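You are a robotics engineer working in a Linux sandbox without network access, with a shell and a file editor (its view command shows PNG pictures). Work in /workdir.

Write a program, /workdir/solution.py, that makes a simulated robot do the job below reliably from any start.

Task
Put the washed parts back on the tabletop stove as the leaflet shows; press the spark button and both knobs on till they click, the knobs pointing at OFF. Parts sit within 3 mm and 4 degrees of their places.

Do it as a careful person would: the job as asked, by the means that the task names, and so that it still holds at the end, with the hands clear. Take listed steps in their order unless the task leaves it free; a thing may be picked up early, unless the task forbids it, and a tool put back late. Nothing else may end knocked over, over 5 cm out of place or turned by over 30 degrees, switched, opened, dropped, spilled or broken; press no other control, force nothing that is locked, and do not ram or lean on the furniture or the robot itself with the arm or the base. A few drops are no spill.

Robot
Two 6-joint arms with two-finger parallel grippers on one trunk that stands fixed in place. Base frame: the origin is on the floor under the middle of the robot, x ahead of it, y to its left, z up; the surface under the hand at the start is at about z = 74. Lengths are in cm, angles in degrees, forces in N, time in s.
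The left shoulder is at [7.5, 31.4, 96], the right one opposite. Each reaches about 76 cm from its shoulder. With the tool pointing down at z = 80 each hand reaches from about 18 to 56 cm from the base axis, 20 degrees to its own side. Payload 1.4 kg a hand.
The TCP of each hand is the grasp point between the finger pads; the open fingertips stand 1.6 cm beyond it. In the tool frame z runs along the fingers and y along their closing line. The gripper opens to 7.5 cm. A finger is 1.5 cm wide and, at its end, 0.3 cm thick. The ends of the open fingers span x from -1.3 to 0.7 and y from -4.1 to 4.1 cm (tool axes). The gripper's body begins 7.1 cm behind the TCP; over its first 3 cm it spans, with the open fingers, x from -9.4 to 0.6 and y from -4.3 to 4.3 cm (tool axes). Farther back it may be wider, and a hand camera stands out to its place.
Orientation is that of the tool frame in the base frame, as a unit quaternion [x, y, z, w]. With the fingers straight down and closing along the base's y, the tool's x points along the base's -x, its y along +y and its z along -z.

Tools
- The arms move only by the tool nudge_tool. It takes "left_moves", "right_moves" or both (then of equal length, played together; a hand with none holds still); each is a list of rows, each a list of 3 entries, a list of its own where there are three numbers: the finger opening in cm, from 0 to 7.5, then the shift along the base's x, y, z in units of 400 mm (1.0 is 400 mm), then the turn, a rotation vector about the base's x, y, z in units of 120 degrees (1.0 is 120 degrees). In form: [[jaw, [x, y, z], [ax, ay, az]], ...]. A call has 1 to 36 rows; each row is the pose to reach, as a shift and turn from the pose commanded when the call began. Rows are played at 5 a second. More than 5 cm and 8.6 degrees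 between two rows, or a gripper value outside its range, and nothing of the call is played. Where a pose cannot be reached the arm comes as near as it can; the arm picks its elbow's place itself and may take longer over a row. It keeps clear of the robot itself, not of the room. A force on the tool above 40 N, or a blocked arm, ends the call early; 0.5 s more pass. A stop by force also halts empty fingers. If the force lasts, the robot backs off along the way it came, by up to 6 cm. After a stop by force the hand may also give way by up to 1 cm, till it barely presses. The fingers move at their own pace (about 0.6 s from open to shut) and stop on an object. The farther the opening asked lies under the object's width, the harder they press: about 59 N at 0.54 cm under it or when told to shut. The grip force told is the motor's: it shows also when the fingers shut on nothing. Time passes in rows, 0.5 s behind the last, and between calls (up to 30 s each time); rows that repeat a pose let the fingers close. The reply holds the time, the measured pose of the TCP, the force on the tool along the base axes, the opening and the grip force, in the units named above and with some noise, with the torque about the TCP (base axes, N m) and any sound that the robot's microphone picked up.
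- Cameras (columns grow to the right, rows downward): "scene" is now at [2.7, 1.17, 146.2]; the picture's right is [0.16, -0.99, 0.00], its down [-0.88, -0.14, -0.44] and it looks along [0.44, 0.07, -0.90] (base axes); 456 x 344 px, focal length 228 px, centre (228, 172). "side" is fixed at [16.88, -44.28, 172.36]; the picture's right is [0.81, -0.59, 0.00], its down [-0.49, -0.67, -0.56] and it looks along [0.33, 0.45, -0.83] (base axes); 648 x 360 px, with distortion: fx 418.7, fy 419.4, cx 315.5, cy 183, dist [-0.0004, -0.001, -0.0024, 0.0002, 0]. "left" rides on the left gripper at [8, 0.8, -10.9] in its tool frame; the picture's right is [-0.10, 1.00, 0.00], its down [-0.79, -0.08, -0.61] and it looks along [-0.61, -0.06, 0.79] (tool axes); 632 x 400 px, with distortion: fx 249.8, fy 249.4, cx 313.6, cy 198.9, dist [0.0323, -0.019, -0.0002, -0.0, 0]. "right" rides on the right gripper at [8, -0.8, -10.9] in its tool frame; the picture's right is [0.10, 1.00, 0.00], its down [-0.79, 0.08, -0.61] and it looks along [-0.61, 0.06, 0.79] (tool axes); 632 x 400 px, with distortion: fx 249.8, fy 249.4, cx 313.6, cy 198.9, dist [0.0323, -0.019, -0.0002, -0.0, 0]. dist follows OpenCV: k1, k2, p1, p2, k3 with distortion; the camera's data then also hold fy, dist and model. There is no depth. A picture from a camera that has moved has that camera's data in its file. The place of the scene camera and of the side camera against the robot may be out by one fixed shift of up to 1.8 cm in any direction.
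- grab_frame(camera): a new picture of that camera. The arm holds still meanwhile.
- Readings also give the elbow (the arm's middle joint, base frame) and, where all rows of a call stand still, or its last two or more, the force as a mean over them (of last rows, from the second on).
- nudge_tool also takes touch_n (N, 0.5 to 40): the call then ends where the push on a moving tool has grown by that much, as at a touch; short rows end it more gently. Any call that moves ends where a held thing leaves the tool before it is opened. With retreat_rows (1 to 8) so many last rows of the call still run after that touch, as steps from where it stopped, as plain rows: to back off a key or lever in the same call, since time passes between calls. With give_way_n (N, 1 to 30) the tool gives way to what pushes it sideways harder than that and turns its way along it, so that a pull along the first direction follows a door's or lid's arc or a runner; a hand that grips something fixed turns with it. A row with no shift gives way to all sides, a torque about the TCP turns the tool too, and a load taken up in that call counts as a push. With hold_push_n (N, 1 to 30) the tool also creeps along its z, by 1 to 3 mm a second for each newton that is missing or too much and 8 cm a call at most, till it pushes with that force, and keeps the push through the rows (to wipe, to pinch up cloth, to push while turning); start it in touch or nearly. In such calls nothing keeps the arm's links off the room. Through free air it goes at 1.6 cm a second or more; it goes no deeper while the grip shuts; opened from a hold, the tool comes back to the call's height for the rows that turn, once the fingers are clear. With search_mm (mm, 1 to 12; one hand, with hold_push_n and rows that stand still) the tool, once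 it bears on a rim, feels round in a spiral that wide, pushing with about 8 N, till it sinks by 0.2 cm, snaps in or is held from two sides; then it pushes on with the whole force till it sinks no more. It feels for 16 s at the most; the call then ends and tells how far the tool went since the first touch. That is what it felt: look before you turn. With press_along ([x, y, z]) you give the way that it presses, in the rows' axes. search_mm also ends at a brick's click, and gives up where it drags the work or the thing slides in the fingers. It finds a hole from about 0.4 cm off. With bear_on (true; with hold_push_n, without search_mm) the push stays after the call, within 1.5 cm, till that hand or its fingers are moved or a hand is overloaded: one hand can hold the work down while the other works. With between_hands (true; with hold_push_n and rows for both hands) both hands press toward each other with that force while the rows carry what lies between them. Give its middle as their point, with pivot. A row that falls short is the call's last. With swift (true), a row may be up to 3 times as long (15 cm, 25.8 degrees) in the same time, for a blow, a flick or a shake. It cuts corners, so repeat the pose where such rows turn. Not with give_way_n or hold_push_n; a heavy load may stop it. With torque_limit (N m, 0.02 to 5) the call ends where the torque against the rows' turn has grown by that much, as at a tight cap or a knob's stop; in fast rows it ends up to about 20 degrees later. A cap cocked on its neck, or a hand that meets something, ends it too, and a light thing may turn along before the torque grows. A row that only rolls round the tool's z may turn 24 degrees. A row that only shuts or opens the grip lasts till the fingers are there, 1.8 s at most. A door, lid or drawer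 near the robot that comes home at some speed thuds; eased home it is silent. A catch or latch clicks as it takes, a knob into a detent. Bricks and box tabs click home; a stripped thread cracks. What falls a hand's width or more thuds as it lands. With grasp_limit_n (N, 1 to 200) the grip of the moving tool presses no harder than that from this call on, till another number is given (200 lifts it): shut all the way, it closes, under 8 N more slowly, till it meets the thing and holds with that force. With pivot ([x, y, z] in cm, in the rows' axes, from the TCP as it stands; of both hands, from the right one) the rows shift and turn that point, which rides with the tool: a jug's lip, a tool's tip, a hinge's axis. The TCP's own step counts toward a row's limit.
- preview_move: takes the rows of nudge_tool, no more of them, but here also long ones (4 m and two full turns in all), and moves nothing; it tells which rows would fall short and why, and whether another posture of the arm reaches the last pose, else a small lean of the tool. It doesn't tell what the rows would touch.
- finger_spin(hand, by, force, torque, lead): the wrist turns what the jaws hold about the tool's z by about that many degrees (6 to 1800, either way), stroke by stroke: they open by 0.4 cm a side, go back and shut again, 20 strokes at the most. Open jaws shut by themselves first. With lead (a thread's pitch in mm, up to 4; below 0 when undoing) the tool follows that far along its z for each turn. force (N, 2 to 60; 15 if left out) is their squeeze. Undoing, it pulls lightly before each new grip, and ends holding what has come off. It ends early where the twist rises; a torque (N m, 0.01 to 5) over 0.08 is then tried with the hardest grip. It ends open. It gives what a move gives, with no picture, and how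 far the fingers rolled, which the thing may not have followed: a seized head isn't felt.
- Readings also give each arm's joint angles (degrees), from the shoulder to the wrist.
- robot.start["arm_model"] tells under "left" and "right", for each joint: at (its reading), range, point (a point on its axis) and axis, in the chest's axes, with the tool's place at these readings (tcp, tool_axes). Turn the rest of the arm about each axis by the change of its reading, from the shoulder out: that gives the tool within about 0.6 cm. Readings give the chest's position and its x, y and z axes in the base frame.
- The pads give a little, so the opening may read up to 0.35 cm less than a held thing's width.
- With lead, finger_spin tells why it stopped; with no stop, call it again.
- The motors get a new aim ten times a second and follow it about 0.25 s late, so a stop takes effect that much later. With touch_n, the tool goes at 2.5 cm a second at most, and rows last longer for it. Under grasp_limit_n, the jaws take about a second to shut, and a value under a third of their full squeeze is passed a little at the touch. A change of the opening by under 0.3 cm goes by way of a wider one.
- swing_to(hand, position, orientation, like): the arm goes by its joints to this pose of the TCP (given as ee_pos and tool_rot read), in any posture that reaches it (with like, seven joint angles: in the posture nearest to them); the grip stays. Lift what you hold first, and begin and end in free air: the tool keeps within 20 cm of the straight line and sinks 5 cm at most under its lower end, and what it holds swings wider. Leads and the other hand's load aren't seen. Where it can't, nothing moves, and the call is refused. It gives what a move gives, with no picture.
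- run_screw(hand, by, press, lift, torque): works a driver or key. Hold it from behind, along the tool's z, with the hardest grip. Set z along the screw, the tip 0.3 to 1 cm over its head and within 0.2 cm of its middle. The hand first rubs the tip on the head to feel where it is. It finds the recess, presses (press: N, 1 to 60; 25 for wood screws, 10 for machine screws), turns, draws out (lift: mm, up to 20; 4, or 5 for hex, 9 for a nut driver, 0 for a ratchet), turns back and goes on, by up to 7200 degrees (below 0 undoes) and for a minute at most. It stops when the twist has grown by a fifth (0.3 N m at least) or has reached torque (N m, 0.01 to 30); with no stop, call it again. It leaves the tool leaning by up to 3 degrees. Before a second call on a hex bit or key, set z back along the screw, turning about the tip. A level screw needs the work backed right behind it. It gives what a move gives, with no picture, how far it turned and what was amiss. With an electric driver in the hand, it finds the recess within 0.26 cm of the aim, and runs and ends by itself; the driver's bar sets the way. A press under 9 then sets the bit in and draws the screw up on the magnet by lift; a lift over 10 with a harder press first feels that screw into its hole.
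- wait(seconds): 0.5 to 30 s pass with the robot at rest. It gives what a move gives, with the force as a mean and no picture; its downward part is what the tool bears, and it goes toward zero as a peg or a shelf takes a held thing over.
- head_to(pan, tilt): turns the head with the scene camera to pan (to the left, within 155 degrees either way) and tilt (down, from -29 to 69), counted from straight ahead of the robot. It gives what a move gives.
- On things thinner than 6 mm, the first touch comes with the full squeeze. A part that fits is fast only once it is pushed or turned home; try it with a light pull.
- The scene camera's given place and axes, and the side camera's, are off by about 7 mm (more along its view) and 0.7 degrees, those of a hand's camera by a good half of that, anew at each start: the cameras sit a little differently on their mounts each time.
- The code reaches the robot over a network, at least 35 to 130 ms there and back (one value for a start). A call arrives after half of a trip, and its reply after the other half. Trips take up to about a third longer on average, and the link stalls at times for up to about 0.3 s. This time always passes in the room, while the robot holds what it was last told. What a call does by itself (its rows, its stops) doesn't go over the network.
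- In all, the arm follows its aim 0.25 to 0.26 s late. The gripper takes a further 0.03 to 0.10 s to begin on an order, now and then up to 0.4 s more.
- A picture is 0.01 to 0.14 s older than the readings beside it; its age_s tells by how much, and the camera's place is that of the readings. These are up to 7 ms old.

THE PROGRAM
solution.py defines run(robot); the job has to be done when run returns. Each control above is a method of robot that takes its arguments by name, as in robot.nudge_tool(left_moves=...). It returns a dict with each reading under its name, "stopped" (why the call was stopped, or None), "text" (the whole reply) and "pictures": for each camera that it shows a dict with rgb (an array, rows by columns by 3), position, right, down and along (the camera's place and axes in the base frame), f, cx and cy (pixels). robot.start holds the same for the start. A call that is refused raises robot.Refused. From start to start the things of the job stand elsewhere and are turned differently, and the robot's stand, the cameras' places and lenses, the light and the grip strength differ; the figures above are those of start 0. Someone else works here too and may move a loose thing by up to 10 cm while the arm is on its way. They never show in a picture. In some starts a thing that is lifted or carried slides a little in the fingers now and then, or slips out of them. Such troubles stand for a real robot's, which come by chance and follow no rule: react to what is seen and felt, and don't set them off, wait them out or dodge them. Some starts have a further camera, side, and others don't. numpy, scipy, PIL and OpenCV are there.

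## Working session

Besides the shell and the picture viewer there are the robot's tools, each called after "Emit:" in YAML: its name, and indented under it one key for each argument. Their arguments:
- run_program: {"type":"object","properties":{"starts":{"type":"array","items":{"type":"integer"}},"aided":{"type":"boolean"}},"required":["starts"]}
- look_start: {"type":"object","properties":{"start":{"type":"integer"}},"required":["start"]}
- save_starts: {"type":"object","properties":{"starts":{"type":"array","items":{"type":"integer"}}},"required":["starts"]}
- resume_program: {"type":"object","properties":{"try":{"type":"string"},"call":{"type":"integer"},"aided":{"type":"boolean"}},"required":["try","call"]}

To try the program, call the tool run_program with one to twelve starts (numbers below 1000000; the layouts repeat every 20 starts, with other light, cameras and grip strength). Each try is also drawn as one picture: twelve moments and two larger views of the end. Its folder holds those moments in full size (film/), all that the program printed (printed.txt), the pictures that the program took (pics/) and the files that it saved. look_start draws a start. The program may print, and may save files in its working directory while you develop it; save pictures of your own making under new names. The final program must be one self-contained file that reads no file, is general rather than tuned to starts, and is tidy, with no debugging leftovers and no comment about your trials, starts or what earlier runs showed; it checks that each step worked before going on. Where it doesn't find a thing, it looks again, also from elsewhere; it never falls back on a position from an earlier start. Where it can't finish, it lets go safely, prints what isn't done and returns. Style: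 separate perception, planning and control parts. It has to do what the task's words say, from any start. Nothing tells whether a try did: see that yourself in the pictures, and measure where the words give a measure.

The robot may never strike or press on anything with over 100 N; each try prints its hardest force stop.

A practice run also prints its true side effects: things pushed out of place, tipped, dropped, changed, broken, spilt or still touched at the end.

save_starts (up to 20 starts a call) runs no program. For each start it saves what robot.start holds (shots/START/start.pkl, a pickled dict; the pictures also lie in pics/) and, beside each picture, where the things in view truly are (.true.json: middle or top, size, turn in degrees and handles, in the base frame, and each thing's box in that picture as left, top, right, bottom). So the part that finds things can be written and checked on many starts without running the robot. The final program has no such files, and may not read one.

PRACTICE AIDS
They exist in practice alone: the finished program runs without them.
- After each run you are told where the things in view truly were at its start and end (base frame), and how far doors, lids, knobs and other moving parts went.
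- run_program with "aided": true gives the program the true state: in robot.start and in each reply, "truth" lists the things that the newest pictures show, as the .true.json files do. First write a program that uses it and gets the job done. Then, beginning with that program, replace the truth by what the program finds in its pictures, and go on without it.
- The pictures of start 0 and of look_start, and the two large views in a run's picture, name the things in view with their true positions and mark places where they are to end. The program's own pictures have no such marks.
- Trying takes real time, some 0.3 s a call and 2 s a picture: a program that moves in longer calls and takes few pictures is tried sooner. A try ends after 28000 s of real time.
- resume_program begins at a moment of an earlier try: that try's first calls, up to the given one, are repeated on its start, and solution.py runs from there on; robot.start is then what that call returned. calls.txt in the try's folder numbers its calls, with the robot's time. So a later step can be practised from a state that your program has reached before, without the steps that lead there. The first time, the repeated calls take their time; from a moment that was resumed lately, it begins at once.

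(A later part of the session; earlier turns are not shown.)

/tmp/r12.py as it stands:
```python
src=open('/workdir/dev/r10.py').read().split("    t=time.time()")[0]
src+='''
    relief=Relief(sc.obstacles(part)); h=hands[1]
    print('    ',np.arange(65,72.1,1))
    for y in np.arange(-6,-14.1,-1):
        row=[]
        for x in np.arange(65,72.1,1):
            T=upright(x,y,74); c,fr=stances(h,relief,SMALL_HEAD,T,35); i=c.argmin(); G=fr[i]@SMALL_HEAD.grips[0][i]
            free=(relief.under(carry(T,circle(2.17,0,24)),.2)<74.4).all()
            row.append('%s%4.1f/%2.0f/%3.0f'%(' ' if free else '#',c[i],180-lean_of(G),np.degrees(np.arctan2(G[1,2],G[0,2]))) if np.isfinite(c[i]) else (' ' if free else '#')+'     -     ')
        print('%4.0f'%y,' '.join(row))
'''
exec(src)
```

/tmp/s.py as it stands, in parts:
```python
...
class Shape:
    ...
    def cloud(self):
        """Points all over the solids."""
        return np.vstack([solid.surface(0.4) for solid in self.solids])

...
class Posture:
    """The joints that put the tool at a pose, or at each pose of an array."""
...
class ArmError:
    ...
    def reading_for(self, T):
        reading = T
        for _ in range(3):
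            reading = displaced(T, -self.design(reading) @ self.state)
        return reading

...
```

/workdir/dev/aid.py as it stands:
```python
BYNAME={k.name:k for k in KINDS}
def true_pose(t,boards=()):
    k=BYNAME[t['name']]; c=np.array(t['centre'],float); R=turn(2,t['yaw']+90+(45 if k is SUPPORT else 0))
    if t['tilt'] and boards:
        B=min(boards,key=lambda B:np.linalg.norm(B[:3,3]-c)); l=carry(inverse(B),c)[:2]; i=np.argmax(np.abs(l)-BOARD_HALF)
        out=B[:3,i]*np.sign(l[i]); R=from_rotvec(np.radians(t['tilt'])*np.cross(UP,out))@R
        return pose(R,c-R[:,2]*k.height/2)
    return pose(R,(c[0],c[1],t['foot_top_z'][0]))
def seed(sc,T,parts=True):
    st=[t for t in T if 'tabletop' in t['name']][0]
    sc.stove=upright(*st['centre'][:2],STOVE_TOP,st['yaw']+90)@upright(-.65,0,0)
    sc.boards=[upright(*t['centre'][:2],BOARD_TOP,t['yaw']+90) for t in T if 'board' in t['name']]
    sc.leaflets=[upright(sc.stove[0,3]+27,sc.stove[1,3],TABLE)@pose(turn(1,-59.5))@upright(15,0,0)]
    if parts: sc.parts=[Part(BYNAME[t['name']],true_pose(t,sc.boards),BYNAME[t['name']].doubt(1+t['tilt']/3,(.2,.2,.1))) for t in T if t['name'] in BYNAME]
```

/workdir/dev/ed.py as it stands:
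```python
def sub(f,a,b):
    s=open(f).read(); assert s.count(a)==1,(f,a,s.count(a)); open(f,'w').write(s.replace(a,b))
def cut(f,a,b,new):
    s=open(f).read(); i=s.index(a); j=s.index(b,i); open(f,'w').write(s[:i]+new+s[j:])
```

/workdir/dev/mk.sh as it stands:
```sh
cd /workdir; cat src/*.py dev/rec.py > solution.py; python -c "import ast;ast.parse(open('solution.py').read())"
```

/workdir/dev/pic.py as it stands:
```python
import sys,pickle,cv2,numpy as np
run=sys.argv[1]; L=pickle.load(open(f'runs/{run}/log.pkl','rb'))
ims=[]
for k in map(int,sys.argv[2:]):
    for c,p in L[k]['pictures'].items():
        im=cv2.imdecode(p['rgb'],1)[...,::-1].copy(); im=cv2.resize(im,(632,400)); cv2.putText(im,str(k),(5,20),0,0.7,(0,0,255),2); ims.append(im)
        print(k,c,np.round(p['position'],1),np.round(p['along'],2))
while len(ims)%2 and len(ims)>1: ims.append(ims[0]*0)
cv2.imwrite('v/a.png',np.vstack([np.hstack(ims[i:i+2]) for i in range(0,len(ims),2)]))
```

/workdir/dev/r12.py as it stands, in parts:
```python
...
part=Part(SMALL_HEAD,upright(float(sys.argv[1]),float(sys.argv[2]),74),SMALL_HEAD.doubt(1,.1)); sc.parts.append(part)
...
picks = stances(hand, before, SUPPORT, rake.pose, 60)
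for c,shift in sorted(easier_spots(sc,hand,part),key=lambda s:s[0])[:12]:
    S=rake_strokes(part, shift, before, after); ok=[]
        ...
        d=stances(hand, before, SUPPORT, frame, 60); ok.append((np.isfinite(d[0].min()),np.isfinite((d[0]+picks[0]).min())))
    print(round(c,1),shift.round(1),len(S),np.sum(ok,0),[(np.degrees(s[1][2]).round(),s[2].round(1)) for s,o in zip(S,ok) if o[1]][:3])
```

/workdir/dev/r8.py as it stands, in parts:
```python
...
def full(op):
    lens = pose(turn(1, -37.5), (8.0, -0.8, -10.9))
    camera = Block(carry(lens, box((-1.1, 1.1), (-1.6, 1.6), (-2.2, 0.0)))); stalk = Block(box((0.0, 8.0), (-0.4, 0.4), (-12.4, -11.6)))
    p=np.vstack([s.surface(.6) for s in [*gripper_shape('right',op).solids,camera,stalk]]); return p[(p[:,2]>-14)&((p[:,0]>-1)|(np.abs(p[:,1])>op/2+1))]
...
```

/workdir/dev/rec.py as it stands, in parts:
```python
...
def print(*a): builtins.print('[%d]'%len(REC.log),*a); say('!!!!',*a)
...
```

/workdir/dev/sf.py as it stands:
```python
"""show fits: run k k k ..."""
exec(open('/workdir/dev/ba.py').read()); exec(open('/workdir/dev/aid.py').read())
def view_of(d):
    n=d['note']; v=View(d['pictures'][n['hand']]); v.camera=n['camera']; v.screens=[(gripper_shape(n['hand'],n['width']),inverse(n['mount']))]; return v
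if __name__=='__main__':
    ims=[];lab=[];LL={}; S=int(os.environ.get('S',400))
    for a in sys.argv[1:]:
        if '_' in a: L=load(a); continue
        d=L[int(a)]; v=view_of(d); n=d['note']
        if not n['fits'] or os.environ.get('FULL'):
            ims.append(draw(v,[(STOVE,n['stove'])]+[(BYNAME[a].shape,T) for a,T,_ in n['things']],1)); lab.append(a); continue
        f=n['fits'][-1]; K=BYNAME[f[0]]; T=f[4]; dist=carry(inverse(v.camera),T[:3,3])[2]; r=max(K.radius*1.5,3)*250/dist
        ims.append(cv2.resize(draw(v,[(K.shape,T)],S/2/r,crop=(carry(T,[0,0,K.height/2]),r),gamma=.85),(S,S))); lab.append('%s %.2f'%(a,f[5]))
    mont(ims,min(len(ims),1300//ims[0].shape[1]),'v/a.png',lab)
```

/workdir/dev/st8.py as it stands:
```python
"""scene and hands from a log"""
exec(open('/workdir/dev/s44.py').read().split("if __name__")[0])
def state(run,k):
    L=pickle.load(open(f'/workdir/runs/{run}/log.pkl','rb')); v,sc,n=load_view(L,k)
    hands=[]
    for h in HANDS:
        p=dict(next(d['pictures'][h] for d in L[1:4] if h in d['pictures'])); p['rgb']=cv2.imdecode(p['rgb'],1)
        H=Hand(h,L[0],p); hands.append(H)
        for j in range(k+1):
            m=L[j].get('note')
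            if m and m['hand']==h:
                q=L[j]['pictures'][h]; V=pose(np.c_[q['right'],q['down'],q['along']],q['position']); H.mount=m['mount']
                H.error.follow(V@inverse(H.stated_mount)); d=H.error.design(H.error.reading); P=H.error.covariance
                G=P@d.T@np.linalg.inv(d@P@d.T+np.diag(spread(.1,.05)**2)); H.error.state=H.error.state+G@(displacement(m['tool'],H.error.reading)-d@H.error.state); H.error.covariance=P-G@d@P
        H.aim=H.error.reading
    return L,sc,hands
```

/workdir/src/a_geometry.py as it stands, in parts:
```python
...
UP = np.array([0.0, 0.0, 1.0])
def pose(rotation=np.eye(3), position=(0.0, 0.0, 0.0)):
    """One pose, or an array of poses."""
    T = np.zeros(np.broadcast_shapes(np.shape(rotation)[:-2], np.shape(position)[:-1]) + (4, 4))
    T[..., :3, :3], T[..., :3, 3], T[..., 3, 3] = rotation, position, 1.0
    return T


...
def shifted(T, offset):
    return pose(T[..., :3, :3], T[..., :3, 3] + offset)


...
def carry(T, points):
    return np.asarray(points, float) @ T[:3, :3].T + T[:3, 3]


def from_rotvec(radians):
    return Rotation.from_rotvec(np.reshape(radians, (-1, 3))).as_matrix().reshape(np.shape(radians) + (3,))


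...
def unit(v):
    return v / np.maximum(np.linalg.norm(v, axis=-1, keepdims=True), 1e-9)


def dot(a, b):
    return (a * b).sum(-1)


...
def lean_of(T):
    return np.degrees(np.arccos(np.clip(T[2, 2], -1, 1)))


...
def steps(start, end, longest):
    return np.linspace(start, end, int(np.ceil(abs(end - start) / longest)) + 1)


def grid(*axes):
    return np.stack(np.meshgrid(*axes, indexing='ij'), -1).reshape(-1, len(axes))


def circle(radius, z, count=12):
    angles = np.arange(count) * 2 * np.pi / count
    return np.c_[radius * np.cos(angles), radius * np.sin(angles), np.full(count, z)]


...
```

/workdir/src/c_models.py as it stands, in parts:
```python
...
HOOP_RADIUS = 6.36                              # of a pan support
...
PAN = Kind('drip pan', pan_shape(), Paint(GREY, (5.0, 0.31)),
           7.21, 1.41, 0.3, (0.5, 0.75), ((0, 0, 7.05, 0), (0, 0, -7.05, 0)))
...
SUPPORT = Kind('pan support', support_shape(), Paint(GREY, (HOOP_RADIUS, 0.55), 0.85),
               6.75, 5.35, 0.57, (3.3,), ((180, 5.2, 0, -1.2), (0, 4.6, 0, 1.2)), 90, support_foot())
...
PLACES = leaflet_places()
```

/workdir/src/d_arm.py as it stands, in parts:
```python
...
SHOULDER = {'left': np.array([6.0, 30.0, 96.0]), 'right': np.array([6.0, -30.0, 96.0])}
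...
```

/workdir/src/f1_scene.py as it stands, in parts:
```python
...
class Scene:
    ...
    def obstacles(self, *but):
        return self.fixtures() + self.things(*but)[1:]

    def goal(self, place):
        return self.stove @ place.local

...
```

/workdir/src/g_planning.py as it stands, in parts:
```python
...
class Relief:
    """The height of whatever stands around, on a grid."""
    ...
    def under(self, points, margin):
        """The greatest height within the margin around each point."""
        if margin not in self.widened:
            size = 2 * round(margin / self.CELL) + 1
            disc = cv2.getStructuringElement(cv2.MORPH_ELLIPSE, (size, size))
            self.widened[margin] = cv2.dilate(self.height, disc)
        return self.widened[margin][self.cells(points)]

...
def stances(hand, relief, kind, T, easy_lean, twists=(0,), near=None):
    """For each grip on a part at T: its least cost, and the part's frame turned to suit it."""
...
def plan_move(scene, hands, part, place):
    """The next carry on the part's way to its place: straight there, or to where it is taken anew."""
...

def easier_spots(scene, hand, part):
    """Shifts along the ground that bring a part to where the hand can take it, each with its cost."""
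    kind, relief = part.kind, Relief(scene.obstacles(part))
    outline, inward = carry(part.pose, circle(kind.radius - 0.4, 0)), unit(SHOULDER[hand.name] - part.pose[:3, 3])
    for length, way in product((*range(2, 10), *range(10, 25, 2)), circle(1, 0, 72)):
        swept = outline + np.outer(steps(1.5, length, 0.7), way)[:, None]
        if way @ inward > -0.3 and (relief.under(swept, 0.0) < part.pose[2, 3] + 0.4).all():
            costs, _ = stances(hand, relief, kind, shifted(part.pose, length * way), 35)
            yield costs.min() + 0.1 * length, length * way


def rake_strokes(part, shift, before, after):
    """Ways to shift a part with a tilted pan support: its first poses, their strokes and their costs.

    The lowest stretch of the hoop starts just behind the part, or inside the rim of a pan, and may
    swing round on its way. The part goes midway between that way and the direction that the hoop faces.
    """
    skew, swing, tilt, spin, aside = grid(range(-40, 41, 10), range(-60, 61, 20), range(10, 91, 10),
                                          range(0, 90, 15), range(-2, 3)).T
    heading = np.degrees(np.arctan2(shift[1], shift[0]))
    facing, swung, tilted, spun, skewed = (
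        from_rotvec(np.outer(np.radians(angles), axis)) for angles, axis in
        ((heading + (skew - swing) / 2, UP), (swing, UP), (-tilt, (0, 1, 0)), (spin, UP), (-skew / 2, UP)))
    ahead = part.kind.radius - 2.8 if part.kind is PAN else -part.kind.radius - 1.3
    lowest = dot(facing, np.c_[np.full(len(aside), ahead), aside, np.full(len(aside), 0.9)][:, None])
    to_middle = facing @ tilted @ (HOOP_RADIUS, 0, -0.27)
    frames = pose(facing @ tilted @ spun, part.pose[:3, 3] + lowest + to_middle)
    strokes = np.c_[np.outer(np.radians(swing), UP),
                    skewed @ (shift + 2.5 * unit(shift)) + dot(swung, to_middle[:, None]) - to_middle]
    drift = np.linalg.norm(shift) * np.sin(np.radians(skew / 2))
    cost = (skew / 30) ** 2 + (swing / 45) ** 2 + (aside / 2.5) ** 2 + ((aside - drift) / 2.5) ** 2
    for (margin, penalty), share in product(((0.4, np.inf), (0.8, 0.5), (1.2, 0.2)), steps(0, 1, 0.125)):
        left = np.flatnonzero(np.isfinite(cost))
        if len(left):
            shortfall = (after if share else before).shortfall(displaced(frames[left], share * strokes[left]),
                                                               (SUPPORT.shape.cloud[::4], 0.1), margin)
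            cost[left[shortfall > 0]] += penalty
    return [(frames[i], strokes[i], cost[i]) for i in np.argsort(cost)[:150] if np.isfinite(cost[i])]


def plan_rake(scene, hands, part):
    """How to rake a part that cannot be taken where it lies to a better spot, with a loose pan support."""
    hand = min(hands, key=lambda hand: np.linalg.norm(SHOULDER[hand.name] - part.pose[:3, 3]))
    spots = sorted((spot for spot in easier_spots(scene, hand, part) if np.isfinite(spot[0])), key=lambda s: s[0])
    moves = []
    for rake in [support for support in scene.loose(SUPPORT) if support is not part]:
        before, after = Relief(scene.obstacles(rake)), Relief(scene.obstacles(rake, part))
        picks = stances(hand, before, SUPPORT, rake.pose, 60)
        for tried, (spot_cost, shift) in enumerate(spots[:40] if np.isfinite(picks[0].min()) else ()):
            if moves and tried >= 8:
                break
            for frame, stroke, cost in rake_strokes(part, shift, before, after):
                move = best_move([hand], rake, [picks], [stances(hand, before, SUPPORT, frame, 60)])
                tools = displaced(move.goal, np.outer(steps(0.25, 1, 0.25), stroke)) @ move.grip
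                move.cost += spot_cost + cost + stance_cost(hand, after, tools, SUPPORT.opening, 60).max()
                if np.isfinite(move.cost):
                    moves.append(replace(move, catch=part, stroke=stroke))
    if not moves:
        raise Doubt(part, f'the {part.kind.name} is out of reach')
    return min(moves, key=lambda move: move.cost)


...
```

```bash
cd /workdir && cp dev/old/src_025b/g_planning.py src/g_planning.py && cat > /tmp/e.py <<'E'
exec(open('dev/ed.py').read())
cut('src/g_planning.py','def easier_spots(','def plan_rake(','''def easier_spots(scene, hand, part):
    """Shifts along the ground that bring a part to where the hand can take it, each with its cost."""
    kind, relief = part.kind, Relief(scene.obstacles(part))
    outline, inward = carry(part.pose, circle(kind.radius - 0.5, 0)), unit(SHOULDER[hand.name] - part.pose[:3, 3])
    for way in circle(1, 0, 72):
        cost_before = np.inf
        for length in range(2, 21) if way @ inward > -0.3 else ():
            if (relief.under(outline + length * way, 0.0) > part.pose[2, 3] + 0.4).any():
                break
            cost = stances(hand, relief, kind, shifted(part.pose, length * way), 35)[0].min()
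            if np.isfinite(cost):
                yield cost + min(cost_before, 8) + 0.1 * length, length * way    # the part may stop short
            cost_before = cost


def rake_strokes(part, shift, before, after):
    """Ways to shift a part with a tilted pan support: its first poses, their strokes and their costs.

    The lowest stretch of the hoop starts just behind the part, or inside the rim of a pan. The part
    goes midway between the stroke and the direction that the hoop faces.
    """
    skew, tilt, spin, aside = grid(range(-50, 51, 10), range(10, 91, 5), range(0, 90, 15), steps(-3, 3, 0.5)).T
    heading = np.degrees(np.arctan2(shift[1], shift[0]))
    facing, tilted, spun = (from_rotvec(np.outer(np.radians(angles), axis))
                            for angles, axis in ((heading + skew / 2, UP), (-tilt, (0, 1, 0)), (spin, UP)))
    ahead = part.kind.radius - 2.8 if part.kind is PAN else -part.kind.radius - 1.3
    lowest = np.c_[np.full(len(aside), ahead), aside, np.full(len(aside), 0.9)]
    offsets = dot(facing, (lowest - tilted @ (-HOOP_RADIUS, 0, 0.27))[:, None])
    frames = pose(facing @ tilted @ spun, part.pose[:3, 3] + offsets)
    strokes = from_rotvec(np.outer(np.radians(-skew / 2), UP)) @ (shift + 2.5 * unit(shift))
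    drift = np.linalg.norm(shift) * np.sin(np.radians(skew / 2))
    cost = (skew / 30) ** 2 + (aside / 2.5) ** 2 + ((aside - drift) / 2.5) ** 2
    for (margin, penalty), share in product(((0.4, np.inf), (0.8, 0.3), (1.2, 0.1)), steps(0, 1, 0.125)):
        left = np.flatnonzero(np.isfinite(cost))
        shortfall = (after if share else before).shortfall(shifted(frames[left], share * strokes[left]),
                                                           (SUPPORT.shape.cloud[::4], 0.1), margin)
        cost[left[shortfall > 0]] += penalty
    return [(frames[i], strokes[i], cost[i]) for i in np.argsort(cost)[:150] if np.isfinite(cost[i])]


''')
E
python /tmp/e.py; sed -i 's/\[(np.degrees(s\[1\]\[2\]).round(),s\[2\].round(1))/[(s[1].round(1),s[2].round(1))/; s/key=lambda s:s\[0\])\[:12\]/key=lambda s:s[0])[:24]/' dev/r12.py; time (OMP_NUM_THREADS=1 python dev/r12.py 68.5 -3.5 | tail -24 > /tmp/a.txt & OMP_NUM_THREADS=1 python dev/r12.py 71.3 -10 | tail -24 > /tmp/b.txt; wait; cat /tmp/a.txt; echo; cat /tmp/b.txt)
```

```text
4.9 [  1.4 -15.9   0. ] 0 0.0 []
5.0 [  1.3 -14.9   0. ] 0 0.0 []
5.0 [  1.5 -16.9   0. ] 0 0.0 []
5.1 [  1.6 -17.9   0. ] 0 0.0 []
5.2 [  1.7 -18.9   0. ] 0 0.0 []
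5.3 [  1.7 -19.9   0. ] 0 0.0 []
5.4 [  2.6 -14.8   0. ] 0 0.0 []
5.4 [  2.4 -13.8   0. ] 0 0.0 []
5.5 [  1.2 -13.9   0. ] 0 0.0 []
5.5 [  2.3 -12.8   0. ] 0 0.0 []
5.5 [  2.8 -15.8   0. ] 0 0.0 []
5.6 [  3.  -16.7   0. ] 0 0.0 []
5.7 [  1. -12.   0.] 0 0.0 []
5.7 [  3.1 -17.7   0. ] 0 0.0 []
5.8 [  1.1 -13.    0. ] 0 0.0 []
5.9 [  3.3 -18.7   0. ] 0 0.0 []
6.1 [  3.5 -19.7   0. ] 0 0.0 []
6.2 [  2.1 -11.8   0. ] 0 0.0 []
7.3 [  1. -11.   0.] 2 [1 0] []
7.7 [  1.9 -10.8   0. ] 16 [7 5] [(array([ -1.2, -13.4,   0. ]), np.float64(4.0)), (array([ -1.2, -13.4,   0. ]), np.float64(4.0)), (array([ -1.2, -13.4,   0. ]), np.float64(4.1))]
9.3 [  0.9 -10.    0. ] 3 [1 0] []
10.4 [ 1.7 -9.8  0. ] 21 [10  6] [(array([ -1.1, -12.5,   0. ]), np.float64(3.4)), (array([ -1.1, -12.5,   0. ]), np.float64(3.8)), (array([ -1.1, -12.5,   0. ]), np.float64(4.3))]
12.3 [ -0. -10.   0.] 0 0.0 []
13.3 [ 0.8 -9.   0. ] 3 [2 0] []

4.2 [-1.6 -8.9  0. ] 0 0.0 []
4.5 [-1.4 -7.9  0. ] 0 0.0 []
4.5 [ -1. -11.   0.] 0 0.0 []
4.5 [ -1. -12.   0.] 0 0.0 []
4.6 [-0.8 -9.   0. ] 0 0.0 []
4.6 [ -0.9 -10.    0. ] 0 0.0 []
4.6 [ -1.1 -13.    0. ] 0 0.0 []
4.6 [-0.7 -8.   0. ] 0 0.0 []
4.6 [-1.8 -6.8  0. ] 0 0.0 []
4.7 [ -1.2 -13.9   0. ] 0 0.0 []
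4.8 [-1.2 -6.9  0. ] 0 0.0 []
4.8 [ -1.3 -14.9   0. ] 0 0.0 []
4.8 [-0.6 -7.   0. ] 0 0.0 []
4.8 [-0. -7.  0.] 0 0.0 []
4.9 [ -0. -11.   0.] 0 0.0 []
4.9 [ -0. -10.   0.] 0 0.0 []
4.9 [-0. -8.  0.] 0 0.0 []
4.9 [ -1.4 -15.9   0. ] 0 0.0 []
4.9 [ -0. -12.   0.] 0 0.0 []
4.9 [-0. -9.  0.] 0 0.0 []
5.0 [ -0. -13.   0.] 0 0.0 []
5.0 [-2.1 -5.6  0. ] 0 0.0 []
5.1 [ -0. -14.   0.] 0 0.0 []
5.2 [ -0. -15.   0.] 0 0.0 []
real	0m40.112s
user	1m11.201s
sys	0m7.757s
```

```bash
cd /workdir && sed -i 's/enumerate(spots\[:40\] if/enumerate(spots[:120] if/; s/spots = sorted((spot for spot in easier_spots(scene, hand, part) if np.isfinite(spot\[0\])), key=lambda s: s\[0\])/spots = sorted(easier_spots(scene, hand, part), key=lambda spot: spot[0])/' src/g_planning.py && (OMP_NUM_THREADS=1 timeout 550 python dev/r10.py 1 6 > /tmp/a.txt 2>&1 &  (OMP_NUM_THREADS=1 timeout 250 python dev/r10.py 2 3 71.6 -9.2;  OMP_NUM_THREADS=1 timeout 250 python dev/r10.py 2 2 78.7 -24.6) > /tmp/b.txt 2>&1; wait; sleep 1; cat /tmp/a.txt /tmp/b.txt)
```

```text
direct inf right [ -0.  -15.5   0. ] 22s cost 15.7 tilt 80 face -60 pick 55 lean 60 slack 2.3 [ 40.  72.  48.  11.  53. -71.] [63.8  1.1 84.5] [69.9 -0.2 81.1]
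    clear [0.7, 0.7, 0.7, 0.7, 0.5] [1.7, 0.9, 0.9]
    route ok 98.5
direct inf right [ -1.1 -12.5   0. ] 24s cost 14.3 tilt 65 face -65 pick 55 lean 64 slack 3.1 [ 36.  72.  54.  -8.  52. -57.] [64.8 -0.8 83.7] [71.  -2.  80.5]
    clear [1.6, 1.3, 1.0, 0.8, 0.5] [0.7, 0.7, 1.5]
    route ok 96.1
direct inf right [ -2.2 -12.3   0. ] 26s cost 14.5 tilt 50 face -60 pick 50 lean 56 slack 3.1 [ 34.  66.  54.   5.  69. -49.] [65.7 -2.8 83.6] [71.5 -2.7 79.5]
    clear [1.2, 1.2, 1.0, 1.1, 0.6] [2.0, 2.0, 4.0]
    route ok 95.6
direct inf right [ -2.2 -12.3   0. ] 27s cost 14.6 tilt 60 face -70 pick 60 lean 64 slack 3.5 [ 37.  68.  56.  -7.  59. -46.] [65.4 -1.4 83.7] [71.3 -2.7 80.2]
    clear [0.8, 0.8, 0.6, 0.7, 0.7] [0.8, 0.8, 2.1]
    route ok 95.8
direct inf right [ -2.3 -13.3   0. ] 23s cost 13.5 tilt 55 face -70 pick 55 lean 60 slack 2.4 [ 36.  71.  49.   9.  57. -39.] [65.6 -1.6 83.9] [71.4 -2.7 80.1]
    clear [0.9, 0.8, 0.6, 0.7, 0.7] [1.6, 1.6, 3.2]
    route ok 95.7
direct inf right [ -1.2 -13.4   0. ] 29s cost 14.5 tilt 65 face -65 pick 65 lean 54 slack 3.4 [ 34.  64.  56.   7.  75. -64.] [65.6 -0.5 84.8] [71.1 -1.2 80.4]
    clear [1.6, 1.3, 1.0, 0.8, 0.5] [3.2, 3.3, 4.5]
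    route ok 97.8
direct 10.1 right [-3.3 -5.6  0. ] 32s cost 17.7 tilt 45 face -70 pick 40 lean 57 slack 3.4 [ 31.  65.  55.  15.  52. -25.] [64.1 -9.5 82.8] [ 70.1 -11.   79.3]
    clear [0.3, 0.6, 0.8, 1.3, 0.7] [1.1, 1.1, 2.0]
    route ok 93.6
direct 9.5 right [-3.3 -5.6  0. ] 32s cost 17.7 tilt 45 face -70 pick 40 lean 57 slack 3.2 [ 29.  66.  54.  12.  49. -25.] [64.1 -9.5 82.9] [ 70.1 -11.   79.4]
    clear [0.4, 0.6, 0.8, 1.3, 0.7] [1.2, 1.2, 2.1]
    route ok 93.6
direct 10.5 right [-2.8 -4.8  0. ] 36s cost 18.3 tilt 70 face -70 pick 48 lean 66 slack 2.8 [ 37.  71.  52.   3.  39. -62.] [64.6 -6.3 83.7] [70.8 -8.4 80.8]
    clear [0.5, 0.7, 0.8, 1.1, 0.7] [0.4, 0.4, 0.4]
    route ok 95.6
direct inf right [-11.5  -1.    0. ] 77s cost 7.0 tilt 10 face -175 pick 60 lean 50 slack 3.1 [ 4. 65. 54. 11. 93. -2.] [ 71.4 -25.2  81.3] [ 75.9 -24.8  75.8]
    clear [3.3, 2.7, 2.2, 1.7, 1.2] [7.2, 5.9, 5.9]
    route ok 88.7
direct inf right [-11.5  -1.    0. ] 73s cost 7.0 tilt 10 face -175 pick 60 lean 50 slack 2.9 [ 3. 65. 52.  9. 90. -2.] [ 71.4 -25.2  81.4] [ 75.9 -24.8  75.9]
    clear [3.4, 2.8, 2.3, 1.8, 1.3] [7.3, 6.0, 6.0]
    route ok 88.8
```

```bash
cd /workdir && cat runs/025_start130/printed.txt | head -5; cat > dev/r14.py <<'E'
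exec(open('/workdir/dev/st8.py').read())
import time
L,sc,hands=state('025_start130',int(sys.argv[1]))
print([(p.kind.name,p.pose[:3,3].round(1)) for p in sc.parts])
part=max([p for p in sc.parts if p.kind is PAN],key=lambda p:p.pose[0,3])
t=time.time(); print(plan_move(sc,hands,part,PLACES[1]).cost)
m=plan_rake(sc,hands,part)
h=m.hand; T=m.goal@m.grip; P=Posture(h.name,h.error.reading_for(T)); nrm=m.goal[:3,2]
print(h.name,m.stroke.round(1),'%.0fs cost %.1f tilt %.0f face %.0f pick %.0f lean %.0f slack %.1f'%(time.time()-t,m.cost,lean_of(m.goal),np.degrees(np.arctan2(-nrm[1],-nrm[0])),180-lean_of(m.pick),180-lean_of(T),P.slack),P.joints.round(0),T[:3,3].round(1),m.goal[:3,3].round(1))
E
grep -n "out of reach" runs/025_start130/printed.txt | head -2
```

```text
[89] the drip pan is not where it was; trying again
[94] the drip pan is out of reach; trying again
[97] the drip pan is out of reach; trying again
[100] the drip pan is out of reach; trying again
[103] the drip pan is out of reach; trying again
2:[94] the drip pan is out of reach; trying again
3:[97] the drip pan is out of reach; trying again
```

```bash
cd /workdir && OMP_NUM_THREADS=1 timeout 500 python dev/r14.py 93; python dev/sf.py 025_start130 93
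```

```text
[('large flame ring', array([ 52.4, -18.4,  74.6])), ('pan support', array([ 41.5, -35.3,  74.7])), ('spark button', array([ 50.9, -27.4,  74.6])), ('small flame ring', array([57.4, 32.1, 74.6])), ('drip pan', array([54.3, 16.2, 80.6])), ('large burner head', array([66.5, 32.1, 74.4])), ('large burner cap', array([48.3, 32. , 74.6])), ('pan support', array([43.1, 46.8, 74.9])), ('small burner cap', array([ 43.5, -17.9,  74.6])), ('stove knob', array([ 33.9, -24.3,  74.5])), ('stove knob', array([39.3, 32. , 74.7])), ('small burner head', array([68.9, -5. , 73.8]))]
1.5234950576766764
left [-5.5  0.   0. ] 63s cost 1.6 tilt 50 face 180 pick 60 lean 16 slack 7.2 [-11.  32.  75.  63.  79.  -4.] [45.9 17.5 93.1] [45.6 16.2 86.2]
```

```bash
cd /workdir && OMP_NUM_THREADS=1 timeout 500 python dev/r14.py 96; python dev/sf.py 025_start130 96
```

```text
[('large flame ring', array([ 52.4, -18.4,  74.6])), ('pan support', array([ 41.5, -35.3,  74.7])), ('spark button', array([ 50.9, -27.4,  74.6])), ('small flame ring', array([57.4, 32.1, 74.6])), ('drip pan', array([54.3, 16.2, 80.6])), ('large burner head', array([66.5, 32.1, 74.4])), ('large burner cap', array([48.3, 32. , 74.6])), ('pan support', array([43.1, 46.8, 74.9])), ('small burner cap', array([ 43.5, -17.9,  74.6])), ('stove knob', array([ 33.9, -24.3,  74.5])), ('stove knob', array([39.3, 32. , 74.7])), ('small burner head', array([68.9, -5. , 73.8]))]
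1.5234950576766764
left [-5.5  0.   0. ] 63s cost 1.6 tilt 50 face 180 pick 60 lean 16 slack 7.2 [-11.  32.  75.  63.  79.  -4.] [45.9 17.5 93.1] [45.6 16.2 86.2]
```

```bash
cd /workdir && sed -i 's/^part=max.*/part=Part(PAN,upright(80.2,-35.2,74),PAN.doubt(1,.1)); sc.parts.append(part)/' dev/r14.py && OMP_NUM_THREADS=1 timeout 500 python dev/r14.py 96 | tail -3; python dev/pic.py 025_start130 93 96
```

```text
[('large flame ring', array([ 52.4, -18.4,  74.6])), ('pan support', array([ 41.5, -35.3,  74.7])), ('spark button', array([ 50.9, -27.4,  74.6])), ('small flame ring', array([57.4, 32.1, 74.6])), ('drip pan', array([54.3, 16.2, 80.6])), ('large burner head', array([66.5, 32.1, 74.4])), ('large burner cap', array([48.3, 32. , 74.6])), ('pan support', array([43.1, 46.8, 74.9])), ('small burner cap', array([ 43.5, -17.9,  74.6])), ('stove knob', array([ 33.9, -24.3,  74.5])), ('stove knob', array([39.3, 32. , 74.7])), ('small burner head', array([68.9, -5. , 73.8]))]
inf
right [ -9.3 -16.    0. ] 115s cost 14.6 tilt 50 face -110 pick 65 lean 74 slack 0.8 [  6.  84.  34.  -4.  47. -39.] [ 73.8 -38.5  82.5] [ 77.7 -43.6  79.6]
93 right [ 54.1 -35.6  89.8] [ 0.97  0.08 -0.25]
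96 right [ 53.8 -35.8  90.1] [ 0.97  0.08 -0.25]
```

```bash
cd /workdir && sh dev/mk.sh && awk 'length>120' src/*.py; python -c "import ast;ast.parse(open('solution.py').read())"
```

```text
(no output)
```

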